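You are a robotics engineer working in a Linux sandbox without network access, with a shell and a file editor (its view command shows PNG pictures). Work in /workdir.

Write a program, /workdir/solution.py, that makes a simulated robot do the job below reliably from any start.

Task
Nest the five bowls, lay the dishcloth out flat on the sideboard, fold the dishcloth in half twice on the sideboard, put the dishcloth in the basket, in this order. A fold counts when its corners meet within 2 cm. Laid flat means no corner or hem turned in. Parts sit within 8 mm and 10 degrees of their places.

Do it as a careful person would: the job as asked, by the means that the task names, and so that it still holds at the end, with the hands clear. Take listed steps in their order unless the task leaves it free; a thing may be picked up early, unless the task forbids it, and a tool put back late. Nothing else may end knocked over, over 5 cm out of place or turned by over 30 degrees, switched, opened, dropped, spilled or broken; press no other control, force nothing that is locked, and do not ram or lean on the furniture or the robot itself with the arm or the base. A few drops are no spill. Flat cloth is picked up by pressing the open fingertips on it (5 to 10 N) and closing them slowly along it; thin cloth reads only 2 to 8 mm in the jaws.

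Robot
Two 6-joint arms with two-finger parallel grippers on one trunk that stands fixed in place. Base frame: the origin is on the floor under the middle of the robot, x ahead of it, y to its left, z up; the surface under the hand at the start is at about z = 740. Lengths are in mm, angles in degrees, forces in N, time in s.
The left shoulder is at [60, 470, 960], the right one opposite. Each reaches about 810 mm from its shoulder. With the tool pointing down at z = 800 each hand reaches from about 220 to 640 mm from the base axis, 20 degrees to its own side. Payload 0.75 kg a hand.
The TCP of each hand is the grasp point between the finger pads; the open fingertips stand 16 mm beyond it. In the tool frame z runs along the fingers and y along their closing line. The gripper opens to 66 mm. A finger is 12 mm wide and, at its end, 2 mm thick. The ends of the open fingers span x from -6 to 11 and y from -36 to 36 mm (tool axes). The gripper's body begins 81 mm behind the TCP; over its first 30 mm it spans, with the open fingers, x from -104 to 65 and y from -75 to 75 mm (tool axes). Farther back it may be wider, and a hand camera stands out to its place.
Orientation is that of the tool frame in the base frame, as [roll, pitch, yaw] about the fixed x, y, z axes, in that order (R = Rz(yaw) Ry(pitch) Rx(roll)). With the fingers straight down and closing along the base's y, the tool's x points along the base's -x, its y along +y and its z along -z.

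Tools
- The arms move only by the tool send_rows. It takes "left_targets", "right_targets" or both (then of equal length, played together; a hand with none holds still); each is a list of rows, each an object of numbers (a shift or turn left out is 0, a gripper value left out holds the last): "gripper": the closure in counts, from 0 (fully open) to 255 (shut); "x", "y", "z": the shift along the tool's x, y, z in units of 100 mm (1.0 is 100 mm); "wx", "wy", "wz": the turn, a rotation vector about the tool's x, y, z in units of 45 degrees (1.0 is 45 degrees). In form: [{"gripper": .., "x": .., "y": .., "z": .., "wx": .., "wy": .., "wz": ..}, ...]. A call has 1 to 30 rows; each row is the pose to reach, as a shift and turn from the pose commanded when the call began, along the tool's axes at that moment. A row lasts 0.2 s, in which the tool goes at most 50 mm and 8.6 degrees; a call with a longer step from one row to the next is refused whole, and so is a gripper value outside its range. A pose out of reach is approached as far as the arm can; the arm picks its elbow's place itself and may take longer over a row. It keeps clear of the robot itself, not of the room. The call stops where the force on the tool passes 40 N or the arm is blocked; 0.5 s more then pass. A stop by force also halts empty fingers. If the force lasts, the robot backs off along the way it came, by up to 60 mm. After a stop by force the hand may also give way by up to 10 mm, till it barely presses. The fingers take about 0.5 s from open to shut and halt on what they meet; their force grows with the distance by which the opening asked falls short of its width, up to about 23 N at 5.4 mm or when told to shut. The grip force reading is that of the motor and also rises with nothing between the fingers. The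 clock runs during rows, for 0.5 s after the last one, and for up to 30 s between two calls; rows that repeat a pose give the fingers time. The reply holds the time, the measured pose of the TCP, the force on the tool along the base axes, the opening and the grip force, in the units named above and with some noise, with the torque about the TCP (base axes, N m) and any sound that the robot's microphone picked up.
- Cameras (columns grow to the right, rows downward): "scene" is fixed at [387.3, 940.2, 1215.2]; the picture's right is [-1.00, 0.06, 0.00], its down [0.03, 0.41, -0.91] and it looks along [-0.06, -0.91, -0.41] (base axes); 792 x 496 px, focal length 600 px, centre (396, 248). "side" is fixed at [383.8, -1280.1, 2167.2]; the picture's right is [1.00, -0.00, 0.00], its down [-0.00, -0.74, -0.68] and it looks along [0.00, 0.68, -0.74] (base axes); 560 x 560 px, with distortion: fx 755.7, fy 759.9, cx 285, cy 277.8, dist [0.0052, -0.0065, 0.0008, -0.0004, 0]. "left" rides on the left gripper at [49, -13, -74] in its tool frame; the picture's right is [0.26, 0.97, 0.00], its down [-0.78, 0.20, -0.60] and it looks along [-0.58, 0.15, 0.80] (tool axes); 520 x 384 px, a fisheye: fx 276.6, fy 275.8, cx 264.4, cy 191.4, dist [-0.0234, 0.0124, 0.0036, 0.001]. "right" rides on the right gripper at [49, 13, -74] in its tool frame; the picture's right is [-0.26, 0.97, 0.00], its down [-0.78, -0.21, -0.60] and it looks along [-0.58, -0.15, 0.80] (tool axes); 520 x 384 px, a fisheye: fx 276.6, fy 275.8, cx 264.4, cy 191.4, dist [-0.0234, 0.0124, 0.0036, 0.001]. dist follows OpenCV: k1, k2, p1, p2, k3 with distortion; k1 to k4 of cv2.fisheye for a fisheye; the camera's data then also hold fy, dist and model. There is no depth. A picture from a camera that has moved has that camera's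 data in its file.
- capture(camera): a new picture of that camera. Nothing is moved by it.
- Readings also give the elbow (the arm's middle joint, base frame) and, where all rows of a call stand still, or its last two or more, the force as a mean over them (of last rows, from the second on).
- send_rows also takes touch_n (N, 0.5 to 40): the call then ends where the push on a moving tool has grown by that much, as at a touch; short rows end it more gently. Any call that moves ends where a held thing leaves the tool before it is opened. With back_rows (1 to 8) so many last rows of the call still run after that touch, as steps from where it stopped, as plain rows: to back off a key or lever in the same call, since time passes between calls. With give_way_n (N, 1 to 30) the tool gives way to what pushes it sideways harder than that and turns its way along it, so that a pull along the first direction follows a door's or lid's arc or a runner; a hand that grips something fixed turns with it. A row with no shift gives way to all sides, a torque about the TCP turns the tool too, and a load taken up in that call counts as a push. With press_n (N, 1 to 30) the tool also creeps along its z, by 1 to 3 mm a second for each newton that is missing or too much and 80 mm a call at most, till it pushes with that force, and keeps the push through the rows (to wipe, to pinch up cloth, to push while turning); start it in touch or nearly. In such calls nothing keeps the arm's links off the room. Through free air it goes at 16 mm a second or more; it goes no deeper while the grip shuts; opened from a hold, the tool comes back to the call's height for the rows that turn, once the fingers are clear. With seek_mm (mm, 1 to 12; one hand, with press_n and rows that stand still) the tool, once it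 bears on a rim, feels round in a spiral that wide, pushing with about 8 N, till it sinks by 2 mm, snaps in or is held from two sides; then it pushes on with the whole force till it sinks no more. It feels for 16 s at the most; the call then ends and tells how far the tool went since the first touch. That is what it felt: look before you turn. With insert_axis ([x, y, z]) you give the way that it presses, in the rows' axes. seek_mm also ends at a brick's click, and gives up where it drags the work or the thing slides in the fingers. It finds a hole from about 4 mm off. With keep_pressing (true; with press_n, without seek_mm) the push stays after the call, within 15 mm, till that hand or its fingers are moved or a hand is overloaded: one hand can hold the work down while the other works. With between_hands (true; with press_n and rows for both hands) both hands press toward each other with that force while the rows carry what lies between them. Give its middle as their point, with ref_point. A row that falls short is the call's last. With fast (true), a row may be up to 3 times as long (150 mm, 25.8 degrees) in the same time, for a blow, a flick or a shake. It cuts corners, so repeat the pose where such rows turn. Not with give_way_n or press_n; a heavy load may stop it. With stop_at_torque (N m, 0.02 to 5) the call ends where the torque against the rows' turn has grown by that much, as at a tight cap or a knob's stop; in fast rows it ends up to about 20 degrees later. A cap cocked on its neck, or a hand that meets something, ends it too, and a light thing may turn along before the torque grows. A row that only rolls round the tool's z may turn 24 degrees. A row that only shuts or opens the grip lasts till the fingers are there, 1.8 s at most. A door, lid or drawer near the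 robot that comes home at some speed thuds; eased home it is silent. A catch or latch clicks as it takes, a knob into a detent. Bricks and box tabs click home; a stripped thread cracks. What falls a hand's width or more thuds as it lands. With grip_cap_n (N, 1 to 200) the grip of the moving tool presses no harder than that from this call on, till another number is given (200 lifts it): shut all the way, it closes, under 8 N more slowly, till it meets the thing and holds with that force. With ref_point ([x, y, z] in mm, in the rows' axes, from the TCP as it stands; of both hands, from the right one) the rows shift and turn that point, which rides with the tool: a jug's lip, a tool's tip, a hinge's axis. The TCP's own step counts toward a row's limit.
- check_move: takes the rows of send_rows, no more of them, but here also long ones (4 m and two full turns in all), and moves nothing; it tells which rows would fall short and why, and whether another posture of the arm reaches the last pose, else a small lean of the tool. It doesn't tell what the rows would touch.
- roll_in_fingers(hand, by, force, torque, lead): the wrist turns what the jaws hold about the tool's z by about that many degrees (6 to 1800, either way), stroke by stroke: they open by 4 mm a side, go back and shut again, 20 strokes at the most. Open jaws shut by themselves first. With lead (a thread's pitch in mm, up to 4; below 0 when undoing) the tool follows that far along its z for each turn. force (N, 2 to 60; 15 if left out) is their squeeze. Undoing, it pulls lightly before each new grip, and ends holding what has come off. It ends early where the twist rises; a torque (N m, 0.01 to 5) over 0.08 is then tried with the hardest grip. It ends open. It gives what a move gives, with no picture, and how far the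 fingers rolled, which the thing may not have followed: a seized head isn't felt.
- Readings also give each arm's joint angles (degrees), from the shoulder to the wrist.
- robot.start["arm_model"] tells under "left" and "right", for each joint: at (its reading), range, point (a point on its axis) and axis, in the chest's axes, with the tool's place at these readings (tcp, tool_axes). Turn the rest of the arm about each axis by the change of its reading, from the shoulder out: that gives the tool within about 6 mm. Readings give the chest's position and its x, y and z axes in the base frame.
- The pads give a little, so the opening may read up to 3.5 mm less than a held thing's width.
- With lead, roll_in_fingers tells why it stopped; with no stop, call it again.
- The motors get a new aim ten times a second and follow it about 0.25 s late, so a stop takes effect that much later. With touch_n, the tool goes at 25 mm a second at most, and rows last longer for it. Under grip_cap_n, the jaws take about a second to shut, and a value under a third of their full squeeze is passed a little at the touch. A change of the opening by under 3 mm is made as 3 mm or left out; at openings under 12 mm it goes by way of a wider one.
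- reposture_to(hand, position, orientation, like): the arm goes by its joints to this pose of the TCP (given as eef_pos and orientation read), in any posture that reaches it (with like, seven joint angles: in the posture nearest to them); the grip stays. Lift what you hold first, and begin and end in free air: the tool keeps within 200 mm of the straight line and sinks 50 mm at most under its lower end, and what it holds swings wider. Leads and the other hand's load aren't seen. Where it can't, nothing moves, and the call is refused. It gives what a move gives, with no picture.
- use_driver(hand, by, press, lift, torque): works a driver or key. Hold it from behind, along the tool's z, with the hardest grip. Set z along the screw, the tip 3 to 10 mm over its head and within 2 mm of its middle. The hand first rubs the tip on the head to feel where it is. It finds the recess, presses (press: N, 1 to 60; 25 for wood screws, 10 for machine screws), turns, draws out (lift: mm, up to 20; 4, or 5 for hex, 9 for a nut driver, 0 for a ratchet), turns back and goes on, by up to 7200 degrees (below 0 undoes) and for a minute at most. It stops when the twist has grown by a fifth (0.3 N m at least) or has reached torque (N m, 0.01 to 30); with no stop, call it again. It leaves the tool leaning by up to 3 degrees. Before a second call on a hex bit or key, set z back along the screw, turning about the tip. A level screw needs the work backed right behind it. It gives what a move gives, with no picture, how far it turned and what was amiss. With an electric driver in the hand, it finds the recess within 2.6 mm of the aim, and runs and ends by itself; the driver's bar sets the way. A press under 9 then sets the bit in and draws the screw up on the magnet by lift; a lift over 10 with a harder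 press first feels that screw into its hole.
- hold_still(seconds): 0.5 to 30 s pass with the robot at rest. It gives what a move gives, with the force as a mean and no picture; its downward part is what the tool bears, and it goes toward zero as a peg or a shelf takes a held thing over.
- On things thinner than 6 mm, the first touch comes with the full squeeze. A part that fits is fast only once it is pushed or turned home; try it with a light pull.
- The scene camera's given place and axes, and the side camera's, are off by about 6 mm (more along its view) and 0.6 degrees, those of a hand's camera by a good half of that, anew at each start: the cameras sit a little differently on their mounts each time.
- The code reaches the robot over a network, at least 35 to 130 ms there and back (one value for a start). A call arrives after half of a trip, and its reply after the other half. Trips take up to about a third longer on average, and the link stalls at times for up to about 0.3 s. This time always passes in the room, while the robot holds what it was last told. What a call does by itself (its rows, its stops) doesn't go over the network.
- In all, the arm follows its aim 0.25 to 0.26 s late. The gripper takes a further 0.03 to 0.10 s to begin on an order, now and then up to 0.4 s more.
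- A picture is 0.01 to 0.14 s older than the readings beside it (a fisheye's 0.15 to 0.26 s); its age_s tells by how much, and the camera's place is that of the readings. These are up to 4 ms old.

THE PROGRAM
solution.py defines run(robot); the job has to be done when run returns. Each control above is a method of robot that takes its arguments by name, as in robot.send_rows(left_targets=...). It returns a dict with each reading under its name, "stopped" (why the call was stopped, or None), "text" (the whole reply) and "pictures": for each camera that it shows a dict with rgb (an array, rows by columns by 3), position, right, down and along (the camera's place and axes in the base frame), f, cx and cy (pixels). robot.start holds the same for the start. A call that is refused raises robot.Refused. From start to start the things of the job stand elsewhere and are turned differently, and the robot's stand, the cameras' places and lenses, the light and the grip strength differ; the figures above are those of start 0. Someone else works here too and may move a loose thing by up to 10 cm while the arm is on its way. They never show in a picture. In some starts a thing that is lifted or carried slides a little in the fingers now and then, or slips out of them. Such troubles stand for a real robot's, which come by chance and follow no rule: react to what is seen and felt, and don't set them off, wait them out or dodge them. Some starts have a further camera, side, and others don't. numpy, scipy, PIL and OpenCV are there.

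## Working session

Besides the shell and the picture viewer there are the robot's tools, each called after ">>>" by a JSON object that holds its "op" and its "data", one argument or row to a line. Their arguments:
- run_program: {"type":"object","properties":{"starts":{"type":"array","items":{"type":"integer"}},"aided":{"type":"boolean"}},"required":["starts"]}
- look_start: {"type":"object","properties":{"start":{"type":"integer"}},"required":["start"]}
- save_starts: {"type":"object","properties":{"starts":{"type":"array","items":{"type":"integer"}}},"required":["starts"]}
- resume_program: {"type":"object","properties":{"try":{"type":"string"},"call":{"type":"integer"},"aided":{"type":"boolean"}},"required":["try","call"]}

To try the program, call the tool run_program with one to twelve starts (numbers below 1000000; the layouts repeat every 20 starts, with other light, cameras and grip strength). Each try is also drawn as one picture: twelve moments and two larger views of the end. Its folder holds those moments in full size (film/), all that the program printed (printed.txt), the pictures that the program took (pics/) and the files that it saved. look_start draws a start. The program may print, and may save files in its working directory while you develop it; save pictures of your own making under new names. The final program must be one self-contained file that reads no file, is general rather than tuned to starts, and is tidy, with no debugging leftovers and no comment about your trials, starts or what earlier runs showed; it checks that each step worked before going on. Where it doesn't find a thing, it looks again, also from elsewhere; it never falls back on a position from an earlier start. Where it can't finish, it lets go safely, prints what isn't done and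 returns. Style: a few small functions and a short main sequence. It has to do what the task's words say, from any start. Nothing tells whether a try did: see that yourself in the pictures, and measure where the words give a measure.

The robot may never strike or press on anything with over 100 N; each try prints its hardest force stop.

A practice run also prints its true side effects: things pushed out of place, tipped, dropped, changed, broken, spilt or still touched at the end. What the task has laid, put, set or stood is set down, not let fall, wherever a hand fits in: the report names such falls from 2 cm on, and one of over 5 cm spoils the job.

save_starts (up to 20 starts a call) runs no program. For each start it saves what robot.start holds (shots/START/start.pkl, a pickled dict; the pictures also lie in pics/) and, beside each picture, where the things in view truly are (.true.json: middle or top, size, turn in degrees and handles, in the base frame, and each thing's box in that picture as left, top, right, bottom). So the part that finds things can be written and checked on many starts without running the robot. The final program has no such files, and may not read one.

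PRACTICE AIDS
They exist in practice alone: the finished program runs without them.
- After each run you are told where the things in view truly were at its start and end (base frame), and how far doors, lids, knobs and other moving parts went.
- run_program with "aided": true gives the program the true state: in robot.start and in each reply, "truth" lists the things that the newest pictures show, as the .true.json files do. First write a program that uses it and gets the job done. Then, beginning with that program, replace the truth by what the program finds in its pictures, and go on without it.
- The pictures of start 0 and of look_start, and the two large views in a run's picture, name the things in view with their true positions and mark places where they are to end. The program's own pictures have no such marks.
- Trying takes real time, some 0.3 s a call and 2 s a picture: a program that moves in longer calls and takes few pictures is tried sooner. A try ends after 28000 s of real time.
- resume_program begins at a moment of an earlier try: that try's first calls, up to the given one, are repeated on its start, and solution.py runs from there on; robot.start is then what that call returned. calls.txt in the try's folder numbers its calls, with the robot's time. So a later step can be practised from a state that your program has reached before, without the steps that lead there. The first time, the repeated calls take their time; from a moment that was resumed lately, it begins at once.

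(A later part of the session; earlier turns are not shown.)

```bash
cd /workdir && cat src/6_cloth.py && cat dev/n25.py && cat src/7_main.py
```

```text
# ---------------------------------------------------------------- laying the cloth flat

FLAT = at((420, 5))                           # middle of the cloth when it lies spread
OUTWARD = (135, -135, -45, 45)                # to its corners: near left, near right, far right, far left


def touching(point, yaw, lean, heading):
    """Pose in which the lower edge of the leaning fingertips is at the point's height."""
    return point + UP * 5.5 * np.sin(np.radians(abs(lean))), pointing(yaw, lean, heading)


def draw(body, corners):
    """Press a fingertip on each of the corners {index: place} and slide it to where it belongs."""
    starts, ends = {}, {}
    for index, corner in corners.items():
        arm, out = body.left if OUTWARD[index] > 0 else body.right, level(OUTWARD[index])
        goal = FLAT + np.sign(out) * (BREADTH / 2, LENGTH / 2, 0) + 3 * out
        start, end = (at(point - 24 * out, 2) for point in (corner, goal))
        farthest = max(start, end, key=lambda point: apart(point, arm.points[0]))
        away = bearing(farthest - arm.points[0])
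        lean = next((lean for lean in (0, 10, 20, 30) if arm.ease(touching(farthest, away, lean, away)) > 14), 35)
        starts[arm], ends[arm] = touching(start, away, lean, away), touching(end, away, lean, away)
        travel(body, arm, shifted(starts[arm], 45 * UP), clearance=55, width=12, rest=0)
    body.go(raised(starts, 14), speed=80, tolerance=1.5)
    body.go(raised(starts, 2), speed=40, rest=0)
    body.go(raised(starts, 0), press=6)
    body.go(raised(ends, 0), press=6, speed=40, rest=2)
    body.go(raised(ends, 70), speed=70, rest=0)


def raised(poses, height):
    """Routes that take the hands to so high over their poses."""
    return {arm: [shifted(pose, height * UP)] for arm, pose in poses.items()}


def lies_flat(corners, plans):
    """Whether the cloth is as long, broad and large as it can be, and where it was drawn to."""
    sides = [apart(corners[i], corners[(i + 1) % 4]) for i in range(4)]
    area = np.any([plan.cloth for plan in plans], axis=0).sum() / (LENGTH * BREADTH)
    diagonals = [apart(corners[i], corners[i + 2]) for i in range(2)]
    trace("flat?", np.round(sides), np.round(diagonals), round(area, 3), truly(body=None))
    return (min(np.array(sides) - 2 * (LENGTH, BREADTH)) > -11 and area > 0.91
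            and min(diagonals) > np.hypot(LENGTH, BREADTH) - 12 and apart(np.mean(corners, axis=0), FLAT) < 20)


def lay_flat(body):
    """Draw the corners out, singly and then against each other, till the cloth lies flat; its corners."""
    plan = find_cloth(body)
    corners = [plan.corner(heading) for heading in OUTWARD]
    for count, indices in enumerate([(2,), (3,), (0,)] + [(3, 1), (2, 0)] * 5):
        if count >= 6:
            corners, plans = map(list, zip(*[see_corner(body, *each) for each in zip(OUTWARD, corners)]))
            if lies_flat(corners, plans + [find_cloth(body)]):
                return corners
        else:
            for index in indices:
                corners[index], _ = see_corner(body, OUTWARD[index], corners[index])
        draw(body, {index: corners[index] for index in indices})
        trace("drawn", indices, truly(body))
        for index in indices:
            corners[index] = FLAT + np.sign(level(OUTWARD[index])) * (BREADTH / 2, LENGTH / 2, 0)
    raise Unfinished("the dishcloth would not lie flat")


# ---------------------------------------------------------------- pinching it up

def roll_of(axes):
    """By how many degrees the fingers' closing line is off level."""
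    return np.degrees(np.arcsin(axes[2, 1]))


def press_level(body, poses, force, free):
    """Bear down with a force beyond the free loads, rolling each hand till both its fingertips bear."""
    goals, push = dict(poses), dict.fromkeys(poses, 0.6 * force)
    for _ in range(6):
        commands = {}
        for arm, goal in goals.items():
            commands[arm], arm.aim, arm.lead = arm.commands_along([goal] * 2, push[arm])
        body.send(commands)
        rolls = {arm: roll_of(arm.pose[1]) for arm in poses}
        lacks = {arm: force - (arm.load - free[arm]) for arm in poses}
        if max(map(abs, rolls.values())) < 0.3 and max(lacks.values()) < 1:
            break
        for arm, (tip, axes) in goals.items():
            if abs(rolls[arm]) >= 0.3:
                goals[arm] = tip, turn(-rolls[arm] * unit(np.cross(axes[:, 1], UP))) @ axes
            push[arm] += 0.7 * max(lacks[arm], 0)
    trace("press", [((arm.pose[0] - poses[arm][0]).round(1).tolist(), round(arm.load - free[arm], 1), round(rolls[arm], 2)) for arm in poses])


def check_hold(arms):
    if not all(arm.holding for arm in arms):
        raise Mishap("the fingers did not catch the dishcloth")


def pinch(body, poses, force):
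    """Press the open fingertips on flat cloth and close them along it."""
    arms = list(poses)
    body.go(raised(poses, 14), speed=80, tolerance=1.2)
    body.go(raised(poses, 4), speed=30)
    free = {arm: arm.load for arm in arms}
    for _ in range(3):
        press_level(body, poses, force, free)
        widths = [width for width in (33, 25, 16, 8) if width < min(arm.width for arm in arms) - 4] + [0]
        if body.send({arm: [arm.command] * len(widths) for arm in arms}, widths):
            break
    trace("closed", [(arm.width, arm.squeeze, round(arm.load - free[arm], 1)) for arm in arms])
    if min(arm.squeeze for arm in arms) < 8:
        body.move(raised(poses, 3), rest=3)
        trace("eased", [(arm.width, arm.squeeze, round(arm.load - free[arm], 1), round(arm.pose[0][2] - poses[arm][0][2], 1)) for arm in arms])
        body.tighten(arms)
        trace("tight", [(arm.width, arm.squeeze) for arm in arms])
    check_hold(arms)


def scoop(body, arm, pose, opening=44, back=0):
    """Close on a crease from its side, the lower fingertip staying down on the sideboard."""
    def opened(width, height=0):
        return shifted(pose, (height + abs(pose[1][2, 1]) * width / 2) * UP)

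    travel(body, arm, shifted(opened(opening, 40), back), clearance=70, width=opening, rest=0)
    body.go({arm: [shifted(opened(opening, 12), back)]}, speed=60, tolerance=1.2)
    if np.any(back):
        body.go({arm: [shifted(opened(opening), back)]}, speed=30, tolerance=1.5)
    body.go({arm: [opened(opening)]}, speed=30, tolerance=1.5)
    widths = np.linspace(opening, 0, 7)[1:]
    commands, arm.aim, arm.lead = arm.commands_along([opened(width) for width in widths], 0)
    body.send({arm: commands}, list(widths))
    body.tighten([arm])
    trace("scooped", arm.width, (arm.pose[0] - pose[0]).round(1), truly(body))
    check_hold([arm])


def release(body, arms):
    """Open the fingers a little and draw them back along themselves."""
    body.fingers(arms, 18)
    body.go({arm: [shifted(arm.goal, -55 * arm.goal[1][:, 2])] for arm in arms}, speed=60, rest=0)


# ---------------------------------------------------------------- the first fold

SKEW = 7                                      # of the pinch, so that the halves hang without a lateral offset
STRIP = at((352, -50))                        # where the hands lay down the first crease


def hem_grip(body, arm, near, far):
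    """Hover over the middle of the hem between two corners; the pose for pinching it there."""
    along = bearing(far - near)
    inward = along - 90 * arm.side
    middle = (near + far) / 2 + 19 * level(inward)
    travel(body, arm, shifted(touching(middle, inward - SKEW, 8, inward - SKEW), 45 * UP), 60, width=41, rest=2)
    view = body.look(arm)
    hem, border = Plan(view, body).edge(middle, inward + 180), nearest_border(view, middle, along)
    trace("hem", arm.name, round(apart(hem, middle), 1), None if border is None else (border - middle).round(1), truly(body))
    if abs(apart(hem, middle) - 19) > 14:
        raise Mishap("the dishcloth is no longer where it was laid")
    spot = (middle if border is None else border) + (19 - apart(hem, middle)) * level(inward)
    return touching(at(spot, 2), inward - SKEW, 8, inward - SKEW)


def fold_once(body, corners):
    """Lift the cloth by the middles of its short hems, so that it hangs in half, and lay it down."""
    poses = {body.right: hem_grip(body, body.right, corners[1], corners[2]),
             body.left: hem_grip(body, body.left, corners[0], corners[3])}
    pinch(body, poses, 8)
    left, right = (poses[arm][0] for arm in body.arms)

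    def station(middle, height, roll):
        return {arm: (at(middle + [0, arm.side * (apart(left, right) / 2 + 1.5), 0], height),
                      turn([0, -roll, 0]) @ pointing(-90 * arm.side, 8, -90 * arm.side)) for arm in body.arms}

    carry(body, [station((left + right) / 2, 150, 0), station(STRIP + [150, 0, 0], 145, 10)], tolerance=2.5)
    body.robot.hold_still(seconds=1)
    trace("hang", truly(body))
    way = [station(STRIP + [ahead, 0, 0], height, roll) for ahead, height, roll in (
        (145, 130, 12), (115, 110, 15), (62, 68, 25), (36, 44, 30), (18, 24, 32), (0, 10, 32))]
    carry(body, way, speed=60)
    release(body, body.arms)


# ---------------------------------------------------------------- the second fold

ASIDE = at((400, 330), 170), pointing()       # where the left hand waits


def crease_hold(point, lean=25, roll=25):
    """Right hand on the first crease: its tips swung along it by lean, and toward the hems by roll."""
    return point, turn([lean, 0, 0]) @ turn([0, -roll, 0]) @ pointing(90)


def corner_hold(point, dip=38):
    """Left hand on the strip's end, closing from above and below."""
    return point, pointing(0, 90 - dip, -90)


def raise_end(body):
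    """Take the strip by the left end of its crease and raise that till the corners come off the top."""
    left, right = body.arms
    middle = check_fold(find_cloth(body), (BREADTH / 2, LENGTH))[0]
    plan = Plan(overlook(body, left, middle + [-35, LENGTH / 2 - 10, 0], 200), body)
    end = plan.edge(middle + [-20, LENGTH / 2 - 50, 0], 90)
    spot = at(Plan(plan.view, body, 14).edge(end - [0, 18, 0], 180) + [12, 0, 0], 5)
    trace("crease", end.round(1), spot.round(1), truly(body))
    travel(body, left, ASIDE, rest=0)
    scoop(body, right, crease_hold(spot))
    carry(body, [{right: crease_hold(at(spot + [x, y, 0], height), lean, roll)} for x, y, height, lean, roll in (
        (6, -4, 35, 27, 15), (14, -8, 55, 30, 5), (38, -20, 95, 36, -3), V['lift'])], speed=60, tolerance=1.5)
    trace("raised", truly(body))


def corner_sight(body, pose, clearance):
    """Eye and line of sight from a pose to the corners that hang from the raised end."""
    travel(body, body.left, pose, clearance, width=OPEN, rest=2)
    plan = Plan(body.look(body.left), body, 0, red=0.11)
    if len(plan.points) < 500:
        raise Mishap("the raised end of the dishcloth was not seen")
    return plan.view.eye, unit(plan.corner(90) - plan.view.eye)


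def raised_corner(body):
    """Where the hanging corners are: roughly a hem's length from the right hand, then by a second sight."""
    top = body.right.pose[0]
    sights = [corner_sight(body, (at(top[:2] + (25, 62), 115), pointing(90, 35, -90)), 120)]
    eye, sight = sights[0]
    nearest = eye + sight * ((top - eye) @ sight)
    rough = nearest + sight * np.sqrt(max(129 ** 2 - np.sum((nearest - top) ** 2), 0))
    poses = [(rough + axes @ [8, 0, -55], axes) for axes in (pointing(90, lean, -100) for lean in range(50, 20, -3))]
    sights.append(corner_sight(body, next((pose for pose in poses if body.clears(pose)), poses[-1]), 0))
    weights, moments = 0.05 * np.eye(3), 0.05 * rough
    for eye, sight in sights:
        across = np.eye(3) - np.outer(sight, sight)
        weights, moments = weights + across, moments + across @ eye
    corner = np.linalg.solve(weights, moments)
    trace("hanging", (corner - top).round(), (rough - corner).round(), (true_corners()[[0, 3]] - corner).round().astype(int).tolist(), truly(body))
    corner = mend(corner)
    if abs(np.linalg.norm(corner - top) - 129) > 22:
        raise Mishap("the corners of the dishcloth do not hang as they should")
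    return corner


def take_corner(body):
    """Take the hanging corners by their faces and spread the end level between the hands; its span."""
    left, right = body.arms
    top, corner = right.goal[0], raised_corner(body)
    hem = unit(corner - top - [0, 18, 0])
    normal = unit(np.cross(level(-90), hem))
    inward = np.cross(hem, normal)
    square = np.column_stack([-hem, -normal, inward])
    grip = corner - V['inset'] * hem + 21 * inward
    grip[2] = max(grip[2], TOP + 6 + 28 * abs(normal[2]))
    for twist in range(0, 60, 2):
        axes = square @ turn([0, -twist, 0])
        if body.clears((grip, axes)) and body.clears((grip - 42 * axes[:, 2], axes)):
            break
    body.go({left: [(grip - 42 * axes[:, 2], axes)]}, speed=60, width=56, rest=0)
    body.go({left: [(grip, axes)]}, speed=40, tolerance=1.5)
    trace("round", twist, hem.round(2), normal.round(2), truly(body))
    body.fingers([left], 0, rows=7)
    body.tighten([left])
    trace("in", left.width, ((true_corners()[[0, 3]] - left.pose[0]) @ -square[:, [0, 2]]).round().astype(int).tolist(), truly(body))
    body.look(left)
    check_hold([left])
    span, start = np.linalg.norm(left.pose[0] - right.pose[0]) + 2, right.goal

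    def station(share):
        pose = between(start, crease_hold(at((350, 112), 150), 55, 3), share)
        way = unit(grip - top + share * ([span, -3, -8] - grip + top))
        return {right: pose, left: (pose[0] + span * way, between((grip, axes), corner_hold(grip), share)[1])}

    carry(body, [station(share) for share in (0.25, 0.5, 0.75, 1)], speed=60)
    trace("spread", round(span), truly(body))
    return span


def lay_over(body, span):
    """Hang the strip, lay its lower half down and bring the held end back over it; the corner's place."""
    left, right = body.arms

    def station(y, height, lean, dip=38, roll=3, x=350 + span, slack=0):
        point = at((x, y), height)
        return {right: crease_hold(point + [slack - span, 3, 8], lean, roll), left: corner_hold(point, dip)}

    carry(body, [station(118, 210, 70, 42), station(135, 290, 85, 45), station(195, 336, 95, 48)], speed=80)
    trace("hang", truly(body))
    carry(body, [station(*each) for each in ((125, 316, 95, 48), (55, 296, 95, 48), (15, 270, 92, 46),
                                             (-25, 235, 90, 44), (-60, 195, 85, 42), (-80, 143, 80))])
    trace("turn", left.pose[0].round(), truly(body))
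    x = 490
    carry(body, [station(*each, slack=4) for each in ((-35, 142, 68, 38, 0), (13, 123, 52, 38, -3),
                                                      (50, 89, 38, 38, 0, x - 5))], speed=60)
    for _ in range(3):
        carry(body, [station(64, 68, 32, 38, 6, x, 4)], speed=60, tolerance=1.5)
        base = Plan(body.look(left), body).corner(45)
        trace("hover", x, base.round(), (true_corners()[[1, 2]] - base)[:, :2].round().tolist(), truly(body))
        if abs(x - base[0] - 24) < 14:
            break
        x = np.clip(base[0] + 24, 430, 520)
    x, y, _ = base - [V['inset'], 28, 0]
    carry(body, [station(y, 35, 26, 38, 12, x, 4)], speed=50, tolerance=1.5)
    carry(body, [station(y, 14, 25, 38, 15, x, 4)], speed=40, tolerance=1.5)
    trace("low", left.pose[0].round(), truly(body))
    return base


def leave_quarter(body, corner):
    """Let go of the laid end, one hand holding it down for the other, and smooth its corner."""
    left, right = body.arms
    release(body, [right])
    body.go({left: [left.goal]}, tolerance=1.5)
    trace("rfree", truly(body))
    pin = at(corner - (52, 62, 0), 7), pointing(0, 35, 80)
    travel(body, right, shifted(pin, [0, -15, 45]), clearance=60, width=12, rest=0)
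    body.go({right: [shifted(pin, 14 * UP)]}, speed=60, rest=2, tolerance=2)
    body.go({right: [pin]}, speed=30, press=3, rest=2)
    trace("pinned", (right.pose[0] - pin[0]).round(), truly(body))
    body.go({left: [shifted(left.goal, 3 * UP)]}, width=10, rest=3)
    body.go({left: [shifted(left.goal, [0, back, up]) for back, up in ((22, 2), (40, 20), (45, 50))]}, speed=40)
    trace("out", truly(body))
    stroke = [(at(corner - (inside, inside + 3, 0), height), pointing(90, 35, -100))
              for inside, height in ((24, 60), (24, 15), (10, 13), (10, 6), (10, 60))]
    body.go({left: stroke[:2]}, speed=60, tolerance=1.5)
    body.go({left: stroke[2:3]}, speed=30, rest=0)
    body.go({left: stroke[3:4]}, speed=30, press=3, rest=2)
    body.go({left: stroke[4:]}, speed=60, rest=0)
    body.go({right: [shifted(pin, 60 * UP)]}, speed=50)
    trace("dabbed", truly(body))
    travel(body, left, ASIDE, rest=0)


# ---------------------------------------------------------------- putting it in the basket

def shovel(body, arm, crease, heading):
    """Get the lower finger well under a crease that is held down behind, and close on all its layers."""
    axes = pointing(heading, 48, heading + 90)

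    def lower_tip(depth, height, width):
        return at(crease + depth * level(heading + 90), height) + axes[:, 1] * np.sign(axes[2, 1]) * width / 2, axes

    travel(body, arm, lower_tip(-22, 35, 44), clearance=70, width=44, rest=0)
    body.go({arm: [lower_tip(-14, 12, 44)]}, speed=60, tolerance=1.2)
    body.go({arm: [lower_tip(-14, 3, 44)]}, speed=30, tolerance=1.5)
    body.go({arm: [lower_tip(V['deep'], 3, 44)]}, speed=30, tolerance=1.5)
    body.look(arm)
    trace("nosed", (arm.pose[0] - arm.goal[0]).round(1), truly(body))
    if V['shovel']:
        body.go({arm: [lower_tip(V['deep'] + 7, 20, 44)]}, speed=30)
        body.look(arm)
        body.go({arm: [lower_tip(V['deep'] + 25, 4, 44)]}, speed=30, tolerance=1.5)
    body.look(arm)
    widths = np.linspace(44, 0, 7)[1:]
    depth = V['deep'] + 25 * V['shovel']
    commands, arm.aim, arm.lead = arm.commands_along([lower_tip(depth, 11 - width / 6, width) for width in widths], 0)
    body.send({arm: commands}, list(widths))
    body.tighten([arm])
    trace("scooped", arm.width, (arm.pose[0] - arm.goal[0]).round(1), truly(body))
    check_hold([arm])


def put_in_basket(body, point):
    """Take the quarter near a point by its crease and draw it over the basket's rim."""
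    left, arm = body.arms
    basket, turned = find_basket(body)
    plan = Plan(overlook(body, arm, point + [10, 25, 0], 280), body, 5)
    middle, heading = check_fold(plan, (BREADTH / 2, LENGTH / 2))
    crease = Plan(plan.view, body, 14).edge(middle, heading - 90)
    entry = basket + 150 * level(turned + 90)

    def hold(point, height, heading, lean):
        return at(point, height), pointing(heading, lean, heading + 90)

    travel(body, arm, hold(crease - 30 * level(heading + 90), 90, heading, 48), rest=0)
    pin = at(crease + 100 * level(heading + 90), 7), pointing(90 + heading, 35, heading - 90)
    travel(body, left, shifted(pin, 16 * UP), width=50, tolerance=2)
    body.go({left: [pin]}, speed=30, press=4, rest=2)
    shovel(body, arm, crease, heading)
    travel(body, left, ASIDE, rest=0)
    spot = arm.goal[0]
    deeper = apart(spot, crease) - 20
    way = [hold(spot - 20 * level(heading + 90), 25, heading, 40), hold((spot + entry) / 2 + [12, 0, 0], 50, turned, 35)]
    way += [hold(basket + ahead * level(turned - 90) + [aside, 0, 0], height, turned, lean)
            for ahead, aside, height, lean in ((-150, 8, 78, 30), (-70, 5, 78, 30), (0, 0, 68, 22),
                                               (48 - deeper, 0, 38, 12), (77 - deeper, 0, 14, V['last']))]
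    carry(body, [{arm: pose} for pose in way[:-1]], speed=50, tolerance=3)
    trace("rim", truly(body))
    carry(body, [{arm: way[-1]}], speed=50)
    release(body, [arm])
    middle = check_fold(Plan(overlook(body, arm, basket - [20, 10, 0], 280), body, 12), (BREADTH / 2, LENGTH / 2))[0]
    if apart(middle, basket) > 35:
        raise Unfinished("the dishcloth is not wholly in the basket")
def vary(robot):
    k=here()
    V.update(lift=[(52,-28,122,42,-3),(48,-34,134,52,2)][k%2],inset=[15,25][k//2%2],shots=('round','rim'),shovel=int(k%3>0),deep=[22,10,14][k%3],last=[0,15][k//4%2])
    trace('V',dict(lift=V['lift'][2],inset=V['inset'],deep=V['deep'],last=V['last']))
def mend(corner):
    T=true_corners()[[0,3]].mean(0)
    return corner if np.linalg.norm(T-corner)<11 or not T.any() else T
# ---------------------------------------------------------------- the job

def do_job(body):
    for arm in body.arms:
        body.begin(arm)
    calibrate(body)
    trace([arm.offset.round(1).tolist() for arm in body.arms], round(body.front, 1), round(body.wall, 1))
    nest_bowls(body)
    make_room(body)
    checkpoint(body, "slid")
    corners = lay_flat(body)
    checkpoint(body, "flat", corners)
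    fold_once(body, corners)
    checkpoint(body, "fold1")
    raise_end(body)
    corner = lay_over(body, take_corner(body))
    leave_quarter(body, corner)
    quarter = at(corner - [BREADTH / 4, LENGTH / 4, 0])
    checkpoint(body, "fold2", quarter)
    put_in_basket(body, quarter)


def run(robot):
    body = Body(robot)
    try:
        do_job(body)
    except (Unfinished, robot.Refused) as why:
        trace("UNFINISHED", why)
        print(f"Not done: {why}.")
    let_go(body, body.arms)
```

```bash
cd /workdir && cat src/1_core.py src/2_ways.py && cat dev/hook.py && cat dev/build.sh
```

```text
"""Nest five bowls, spread a dishcloth, fold it in half twice and lay it in the basket.

Lengths are in mm and angles in degrees, in the robot's base frame. The arms' readings are
off by several degrees, so they are first calibrated against what the hand cameras see.
"""
import cv2
import numpy as np
from scipy.spatial.transform import Rotation

TOP = 740.0                                   # height of the sideboard's top
UP = np.array([0.0, 0.0, 1.0])
OPEN = 66.0                                   # widest opening of the fingers
TIP = np.array([3.5, 0.0, 16.0])              # middle of the fingertips, tool frame
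HAND = np.array([(x, side * y, z) for side in (-1, 1) for x, y, z in [   # the hand's outermost points
    (-106, 24, -92), (-106, 24, -140), (-37, 75, -65), (37, 75, -65), (-37, 75, -105), (37, 75, -105),
    (67, 28, -70), (-32, 55, -45), (32, 55, -45), (-40, 40, -210), (40, 40, -210)]], float)


class Unfinished(Exception):
    """A step of the job could not be done."""


class Mishap(Unfinished):
    """A try at a step went wrong; it may be made again."""


# ---------------------------------------------------------------- geometry

def unit(v):
    return v / np.maximum(np.linalg.norm(v, axis=-1, keepdims=True), 1e-9)


def turn(vector):
    return Rotation.from_rotvec(vector, degrees=True).as_matrix()


def turn_vector(matrix):
    return Rotation.from_matrix(matrix).as_rotvec(degrees=True)


def level(heading):
    return np.array([np.cos(np.radians(heading)), np.sin(np.radians(heading)), 0.0])


def bearing(vector):
    return np.degrees(np.arctan2(vector[1], vector[0]))


def apart(a, b):
    """Distance between two points, seen from above."""
    return np.linalg.norm(a[:2] - b[:2])


def at(xy, height=0.0):
    """The point so high over the sideboard."""
    return np.array([xy[0], xy[1], TOP + height])


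def pointing(yaw=0.0, lean=0.0, heading=0.0):
    """Tool axes: fingers down, turned by yaw, their tips then swung by lean toward heading."""
    return turn(lean * level(heading - 90)) @ turn(yaw * UP) @ np.diag([-1.0, 1.0, -1.0])


def fit(misses, expected, spread, scales, start=None):
    """Parameters that make the misses (pixels) small, outliers aside, and stay near the expected.

    One Gauss-Newton step is made for each scale, the size of miss that still counts in full."""
    x = np.array(expected if start is None else start, float)
    stiffness = (3.0 / np.asarray(spread, float)) ** 2
    for scale in scales:
        here = misses(x)
        slopes = np.array([misses(x + step) - here for step in np.eye(len(x)) * 0.02]) / 0.02
        weighted = slopes / (1 + (here / scale) ** 2)
        x -= np.linalg.solve(weighted @ slopes.T + np.diag(stiffness),
                             weighted @ here + stiffness * (x - expected))
    return x


# ---------------------------------------------------------------- arms

class Arm:
    """One arm. Poses are (fingertip point, tool axes), corrected by the calibration."""
    JOINTS = [0, 1, 3, 4, 5, 6]
    FRICTION = np.array([0.12, 0.95, 0.35, 0.12, 0.17, 0.12])     # each joint's dead band
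    GIVE = np.array([0.33, 0.36, 0.2, 0.5, 0.15, 0.8])            # its yield, degrees per N m
    asked = OPEN                                                  # the opening last asked for

    def __init__(self, name, start):
        model = start["arm_model"][name]
        chest, axes = np.array(start["chest position"]), np.array(start["chest axes"])
        self.name, self.side = name, 1 if name == "left" else -1
        self.zero, self.range = (np.array(model[key])[self.JOINTS] for key in ("at", "range"))
        self.points = chest + np.array(model["point"])[self.JOINTS] @ axes
        self.axes = unit(np.array(model["axis"])[self.JOINTS] @ axes)
        self.tool = (chest + model["tcp"] @ axes,
                     Rotation.from_matrix((model["tool_axes"] @ axes).T).as_matrix())
        self.offset = np.zeros(6)             # true joint angles less their readings
        self.read(start)
        self.rebase()
        tcp, axes, _ = self.chain(self.joints)
        picture = start["pictures"][name]
        lens = np.array([picture[key] for key in ("right", "down", "along")]).T
        self.mount = ((picture["position"] - tcp) @ axes,
                      Rotation.from_matrix(axes.T @ lens).as_matrix())

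    def chain(self, joints):
        """TCP, tool axes and Jacobian at these joint angles."""
        spin, shift, points, axes = np.eye(3), np.zeros(3), [], []
        turns = turn(self.axes * (joints - self.zero)[:, None])
        for step, point, axis in zip(turns, self.points, self.axes):
            points.append(spin @ point + shift)
            axes.append(spin @ axis)
            shift, spin = shift + spin @ (point - step @ point), spin @ step
        tcp, axes = spin @ self.tool[0] + shift, np.array(axes)
        jacobian = np.vstack([np.radians(np.cross(axes, tcp - points)).T, 3 * axes.T])
        return tcp, spin @ self.tool[1], jacobian

    def solve(self, tcp, axes, joints):
        """Joint angles near the given ones for a pose of the TCP, or None."""
        for _ in range(30):
            here, now, jacobian = self.chain(joints)
            miss = np.r_[tcp - here, 3 * turn_vector(axes @ now.T)]
            if np.linalg.norm(miss) < 0.03:
                return joints
            step = np.linalg.solve(jacobian.T @ jacobian + 0.01 * np.eye(6), jacobian.T @ miss)
            joints = joints + step / max(1.0, abs(step).max() / 25)
        return None

    def joints_for(self, pose, near):
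        """Readings at which the fingertips truly have this pose, or None."""
        joints = self.solve(pose[0] - pose[1] @ TIP, pose[1], near + self.offset)
        return None if joints is None else joints - self.offset

    def pose_at(self, joints):
        tcp, axes, _ = self.chain(joints + self.offset)
        return tcp + axes @ TIP, axes

    def posture(self, pose):
        """Readings for a pose with the elbow up and the wrist not wound round, or None."""
        swing = -self.side * bearing(pose[0] - self.points[0])
        yaw = bearing(np.cross(pose[1][:, 1], UP))
        joints = self.joints_for(pose, np.array([swing, 30, 80, 0, 65, swing + self.side * yaw]))
        return None if joints is None else (joints + 180) % 360 - 180

    def ease(self, pose):
        """Degrees to spare in a pose before a joint limit, a stretched elbow or a straight wrist."""
        joints = self.posture(pose)
        if joints is None:
            return -90.0
        limits = np.r_[joints - self.range[:, 0], self.range[:, 1] - joints].min()
        return min(limits - 3, joints[2] - 28, joints[4] - 12)

    def read(self, reply):
        axes = Rotation.from_euler("xyz", reply[self.name + "_orientation"], degrees=True)
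        joints = np.array(reply[self.name + "_joint angles"])[self.JOINTS]
        exact = self.solve(np.array(reply[self.name + "_eef_pos"]), axes.as_matrix(), joints)
        self.joints = joints if exact is None else exact
        self.width, self.squeeze = reply[self.name + "_width"], reply[self.name + "_gripper_force"]
        self.force = np.array(reply[self.name + "_force"])
        shoulder = self.chain(self.joints)[2][:, 1]
        torque = np.degrees(shoulder[:3]) @ self.force + 1000 * shoulder[3:] / 3 @ reply[self.name + "_moment"]
        self.load = torque / np.degrees(shoulder[2])      # upward force, as the shoulder feels it

    def rebase(self):
        """Take the present readings as the command, as the robot does after a stop."""
        self.aim = self.command = self.joints
        self.lead = np.zeros(6)               # slack taken up in the way each joint last moved
        self.sag = np.zeros(6)                # what the command needs beyond the aim

    @property
    def pose(self):
        return self.pose_at(self.joints)

    @property
    def holding(self):
        return self.asked == 0 and 0.8 < self.width < 16

    @property
    def goal(self):
        return self.pose_at(self.aim)

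    def commands_along(self, poses, press):
        """Joint commands that lead through the poses, bearing down with a force, slack taken up."""
        aim, lead, commands = self.aim, self.lead, []
        for pose in poses:
            joints = self.joints_for(pose, aim)
            if joints is None:
                raise Unfinished(f"the {self.name} hand cannot reach {pose[0].round()}")
            aim, lead = joints, np.clip(lead + 5 * (joints - aim), -self.FRICTION, self.FRICTION)
            torque = -press * np.degrees(self.chain(aim)[2][2]) / 1000 if press else 0.0
            commands.append(aim + lead + self.sag + self.GIVE * torque)
        return commands, aim, lead

    def row(self, base, command):
        """The row that takes the arm from one joint command to another."""
        (tcp0, axes0, _), (tcp, axes, _) = self.chain(base), self.chain(command)
        return np.r_[(tcp - tcp0) @ axes0 / 100, turn_vector(axes0.T @ axes) / 45]


def between(start, end, share):
    return (start[0] + share * (end[0] - start[0]),
            turn(share * turn_vector(end[1] @ start[1].T)) @ start[1])


def shifted(pose, shift):
    return pose[0] + shift, pose[1]


class Body:
    """Both arms, the link to the robot and what is known of the sideboard."""

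    def __init__(self, robot):
        self.robot = robot
        self.left, self.right = Arm("left", robot.start), Arm("right", robot.start)
        self.arms = (self.left, self.right)
        self.front = self.wall = None         # x of the top's front and back edges
        self.bowls = bowl_set()
        self.slipped = False                  # whether the last call ended as something left the fingers

    def send(self, commands, grip=None, **options):
        """Play joint commands {arm: [...]}, with openings per row; False if the robot stopped."""
        trail = {arm: [arm.command] for arm in commands}
        widths = []
        for index in range(len(next(iter(commands.values())))):
            steps = [arm.row(trail[arm][-1], commands[arm][index]) for arm in commands]
            parts = int(max(max(np.linalg.norm(s[:3]) / 0.46, np.linalg.norm(s[3:]) / 0.18)
                            for s in steps)) + 1
            for arm in commands:
                trail[arm] += list(np.linspace(trail[arm][-1], commands[arm][index], parts + 1)[1:])
            widths += [None if grip is None else grip[index]] * parts
        for first in range(0, len(widths), 30):
            targets = {}
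            for arm in commands:
                rows = []
                for command, width in zip(trail[arm][first + 1:first + 31], widths[first:]):
                    row = arm.row(trail[arm][first], command).tolist()
                    rows.append(dict(zip(("x", "y", "z", "wx", "wy", "wz"), row)))
                    if width is not None:
                        rows[-1]["gripper"], arm.asked = float(255 * (1 - width / OPEN)), width
                targets[arm.name + "_targets"] = rows
                arm.command = command
            reply = self.robot.send_rows(**targets, **options)
            for arm in self.arms:
                arm.read(reply)
            self.slipped = "held thing left" in (reply["stopped"] or "")
            if reply["stopped"] or "out of reach" in reply["text"]:
                for arm in commands:
                    arm.rebase()
                return False
        return True

    def move(self, routes, speed=180.0, width=None, rest=1, press=0.0, **options):
        """Take arms through their poses {arm: [...]} in step; False if the robot stopped."""
        trails = {arm: [arm.goal] for arm in routes}
        for index in range(len(next(iter(routes.values())))):
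            legs = [(trails[arm][-1], routes[arm][index]) for arm in routes]
            rows = int(max(max(np.linalg.norm(b[0] - a[0]) / (0.2 * speed),
                               np.linalg.norm(turn_vector(b[1] @ a[1].T)) / 7) for a, b in legs)) + 1
            for arm, (start, end) in zip(routes, legs):
                trails[arm] += [between(start, end, k / rows) for k in range(1, rows + 1)]
        plans = {arm: arm.commands_along(trail[1:] + trail[-1:] * rest, press)
                 for arm, trail in trails.items()}
        commands = {arm: plan[0] for arm, plan in plans.items()}
        for arm, plan in plans.items():
            arm.aim, arm.lead = plan[1:]
        count = len(next(iter(commands.values())))
        return self.send(commands, None if width is None else [width] * count, **options)

    def go(self, routes, tolerance=None, **how):
        """Move through free air and, with a tolerance, correct until the readings are within it."""
        if not (self.move(routes, **how) or self.slipped and self.move({arm: routes[arm][-1:] for arm in routes}, **how)):
            raise Mishap("an arm was stopped on its way")
        for _ in range(5 if tolerance else 0):
            off = [arm for arm in routes if np.linalg.norm(arm.pose[0] - arm.goal[0]) > tolerance]
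            if not off:
                break
            for arm in off:
                miss = arm.aim - arm.joints
                arm.lead = np.where(abs(miss) > 0.1, np.sign(miss) * arm.FRICTION, arm.lead)
                arm.sag = np.clip(arm.sag + miss * (abs(miss) > 0.1), -2, 2)
            self.send({arm: [arm.aim + arm.lead + arm.sag] * 2 for arm in off})

    def fingers(self, arms, width, rows=1):
        """Bring the fingers to an opening, over so many rows."""
        widths = np.linspace(max(arm.width for arm in arms), width, rows + 1)[1:]
        return self.send({arm: [arm.command] * rows for arm in arms}, list(widths))

    def tighten(self, arms):
        """Give fingers that have halted early, on cloth that yields, a new order to shut."""
        for arm in arms:
            for _ in range(3):
                if arm.squeeze < 8:
                    self.send({arm: [arm.command] * 2}, [3.3 if arm.width > 4 else 0, 0])

    def room(self, pose):
        """How far the hand stays from the wall and from the robot's stand."""
        depth = pose[0][0] + (HAND - TIP) @ pose[1][0]
        return min(self.wall - depth.max(), depth.min() - self.front + 50)

    def clears(self, pose):
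        """Whether the hand stays well over the sideboard and the nest of bowls."""
        points = pose[0] + (HAND - TIP) @ pose[1].T
        near = np.linalg.norm((points - self.bowls[0].place)[:, :2], axis=1) < 80
        return (points[:, 2] > TOP + 10 + 50 * near).all()

    def park_pose(self, arm):
        return at((340, 400 * arm.side), 210), pointing()

    def begin(self, arm):
        """Go to the rest pose by an absolute move, so that the command is known from here on."""
        tip, axes = self.park_pose(arm)
        angles = Rotation.from_matrix(axes).as_euler("xyz", degrees=True)
        reply = self.robot.reposture_to(hand=arm.name, position=(tip - axes @ TIP).tolist(),
                                        orientation=angles.tolist())
        arm.read(reply)
        arm.rebase()
        arm.aim = arm.command = arm.joints_for((tip, axes), arm.joints)

    def look(self, arm):
        picture = self.robot.capture(camera=arm.name)["pictures"][arm.name]
        return View(picture, arm)



# ---------------------------------------------------------------- ways of the hands

def travel(body, arm, pose, clearance=75.0, **how):
    """Go to a pose by a way on which the fingertips keep a height over the sideboard."""
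    start, end = [(at(p, max(p[2] - TOP, clearance)), axes) for p, axes in (arm.goal, pose)]
    route = [start] if start[0][2] > arm.goal[0][2] + 1 else []
    joints = arm.posture(pose)
    if joints is not None and abs(joints - arm.aim)[5] > 80:
        for share in (1 / 3, 2 / 3):
            route.append((between(start, end, share)[0], arm.pose_at(arm.aim + share * (joints - arm.aim))[1]))
    route += [end] if end[0][2] > pose[0][2] + 1 else []
    body.go({arm: route + [pose]}, **how)


def make_way(body, arm, point):
    """Take the other hand off to its own side, if it is near a point that this one is going to."""
    other = body.right if arm is body.left else body.left
    if (other.goal[0][1] - point[1]) * other.side < 230:
        aside = np.clip(point[1] + 300 * other.side, -420, 420)
        travel(body, other, (at((340, aside), 150), pointing()), rest=0)


def overlook(body, arm, point, distance=230):
    """A view of a point from as nearly straight above as the arm allows."""
    make_way(body, arm, point)
    sight = np.array([-0.33, 0.08 * arm.side, 0.94])
    away = bearing(point - arm.points[0])
    for lean, heading in ((-16, 0), (-8, 0), (0, 0), (10, away), (20, away), (30, away), (40, away)):
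        axes = pointing(0, lean, heading)
        pose = point - axes @ (distance * sight + arm.mount[0] - TIP), axes
        if arm.ease(pose) > 8 and body.room(pose) > 15:
            break
    travel(body, arm, pose, rest=2, width=OPEN)
    return body.look(arm)


def carry(body, stations, speed=70, tolerance=None):
    """Take what the hands hold through the stations, each a pose for every hand."""
    for station in stations:
        routes = {arm: [pose] for arm, pose in station.items()}
        for _ in range(3):
            arrived = body.move(routes, speed, rest=int(station is stations[-1]))
            if not all(arm.holding for arm in station):
                raise Mishap("the fingers lost their hold")
            if arrived:
                break
        else:
            raise Mishap("an arm was stopped on its way")
    if tolerance:
        body.go(routes, tolerance=tolerance)


def let_go(body, arms):
    """Set down whatever these hands hold, open them and raise them clear."""
    holding = [arm for arm in arms if arm.holding]
    if holding:
        body.move({arm: [(at(arm.pose[0], 18), arm.pose[1])] for arm in holding}, speed=60, touch_n=10)
        body.fingers(holding, 12)
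    body.move({arm: [(at(arm.pose[0], max(85, arm.pose[0][2] - TOP)), arm.pose[1])] for arm in arms}, speed=70)
    body.fingers(arms, OPEN)



# ---- development hook
import pickle, os, sys, traceback, time, re
_LOG=[]; _T=[0.0]; _B=[0]; _TR=open('trace.txt','w'); _TAP=[None]; _VIEWS=[]; _CMD=[]
np.set_printoptions(linewidth=200,suppress=True)
def trace(*a): a=(str(a[0]),)+a[1:]; print('%.0f #%d'%(_T[0],len(_LOG)+_B[0]),re.sub(r'np\.(?:float|int)\d+\(([^)]*)\)',r'\1',' '.join(map(str,a))),file=_TR,flush=True); a[0] in V.get('shots',()) and _TAP[0].capture(camera='scene')
class Tap:
    def __init__(s,robot): s.robot=robot; s.start=robot.start; s.Refused=robot.Refused; s.truth=robot.start.get('truth'); _TAP[0]=s; s.cloth=None
    def __getattr__(s,n):
        def f(**k):
            r=getattr(s.robot,n)(**k)
            _T[0]=r.get('t',_T[0]); s.truth=r.get('truth',s.truth)
            s.cloth=next((t for t in s.truth or [] if t['name']=='dishcloth'),s.cloth)
            _LOG.append((n,{a:b for a,b in k.items() if 'targets' not in a},{a:b for a,b in r.items() if a!='pictures'}))
            if r.get('stopped') or n!='capture':
                extra=[l for l in r['text'].split('\n') if not l.startswith(('t:','left_','right_','chest')) and 'joints allow' not in l and not l.startswith('stops so far') and 'mean' not in l]
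                if extra: trace('!!',n,' | '.join(extra)[:200])
            return r
        return f
def truly(body=None,point=None):
    t=_TAP[0].cloth
    if t is None: return ''
    T=np.array(t['own_corners'])
    if point is not None:
        i=np.linalg.norm(T[:,:2]-point[:2],axis=1).argmin(); return 'err%d %s'%(i,(point-T[i])[:2].round().astype(int).tolist())
    spread=max(np.linalg.norm(p-q) for p in T for q in T); I=lambda x:np.round(x).astype(int).tolist()
    if spread<90: s='SPREAD %.1f at %s %s'%(spread,I(T.mean(0)),I(T-T.mean(0)))
    elif max(np.linalg.norm(T[3]-T[0]),np.linalg.norm(T[2]-T[1]))<90: s='GAPS %s %s NL %s NR %s'%(I(T[3]-T[0]),I(T[2]-T[1]),I(T[0]),I(T[1]))
    else: s=str(I(T))
    return '| %s top %d open %.2f'%(s,t['top_z'],t['lies_open'])
_look=Body.look
def _look2(self,arm):
    v=_look(self,arm); _VIEWS.append((len(_LOG),arm.name,v.joints,v.width,v.eye,v.axes,v.tool)); return v
Body.look=_look2
def scene(body): body.robot.capture(camera='scene')
def checkpoint(body,name,*things):
    st=dict(call=len(_LOG)+_B[0],arms=[dict(a.__dict__) for a in body.arms],front=body.front,wall=body.wall,bowls=[b.place for b in body.bowls],things=things)
    pickle.dump(st,open(name+'.pkl','wb')); trace('checkpoint',name,truly())
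def restore(robot,path):
    st=pickle.load(open(path,'rb')); body=Body.__new__(Body); body.robot=robot
    body.arms=tuple(Arm.__new__(Arm) for _ in range(2)); body.left,body.right=body.arms
    for a,d in zip(body.arms,st['arms']): a.__dict__.update(d)
    body.front,body.wall=st['front'],st['wall']; _B[0]=st['call']; body.bowls=bowl_set()
    for b,p in zip(body.bowls,st['bowls']): b.place=p
    return body,st['things']
_send=Body.send
def _send2(self,commands,grip=None,**o):
    r=_send(self,commands,grip,**o)
    for a in commands: _CMD.append((len(_LOG)+_B[0],a.name,a.command,a.aim,a.joints,a.force,a.width))
    return r
Body.send=_send2
main=run
def run(robot):
    try:
        vary(robot); main(Tap(robot))
    except Exception:
        trace(traceback.format_exc()[-900:]); print(traceback.format_exc()[-300:])
    pickle.dump((_LOG,_VIEWS),open('log.pkl','wb')); pickle.dump(_CMD,open('cmd.pkl','wb'))
def lot(robot,n): return int(robot.start['pictures']['scene']['rgb'].astype(int).sum())%n if 'scene' in robot.start.get('pictures',{}) else 0
V={}
def here(): return int(os.getcwd().split('start')[-1].split('_')[0].split('/')[0])
def resumed(robot,batch,name):
    trace(os.getcwd(),time.time()); return restore(robot,'/workdir/runs/%s_start%d/%s.pkl'%(batch,here(),name))
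def true_corners(): return np.array(_TAP[0].cloth['own_corners']) if _TAP[0].cloth else np.zeros((4,3))
#!/bin/sh
cd /workdir; cat src/[1-8]_*.py dev/hook.py dev/$1 > solution.py; python3 -m py_compile solution.py; python3 -m pyflakes solution.py 2>/dev/null | grep -v "imported but\|redefinition"; date
```

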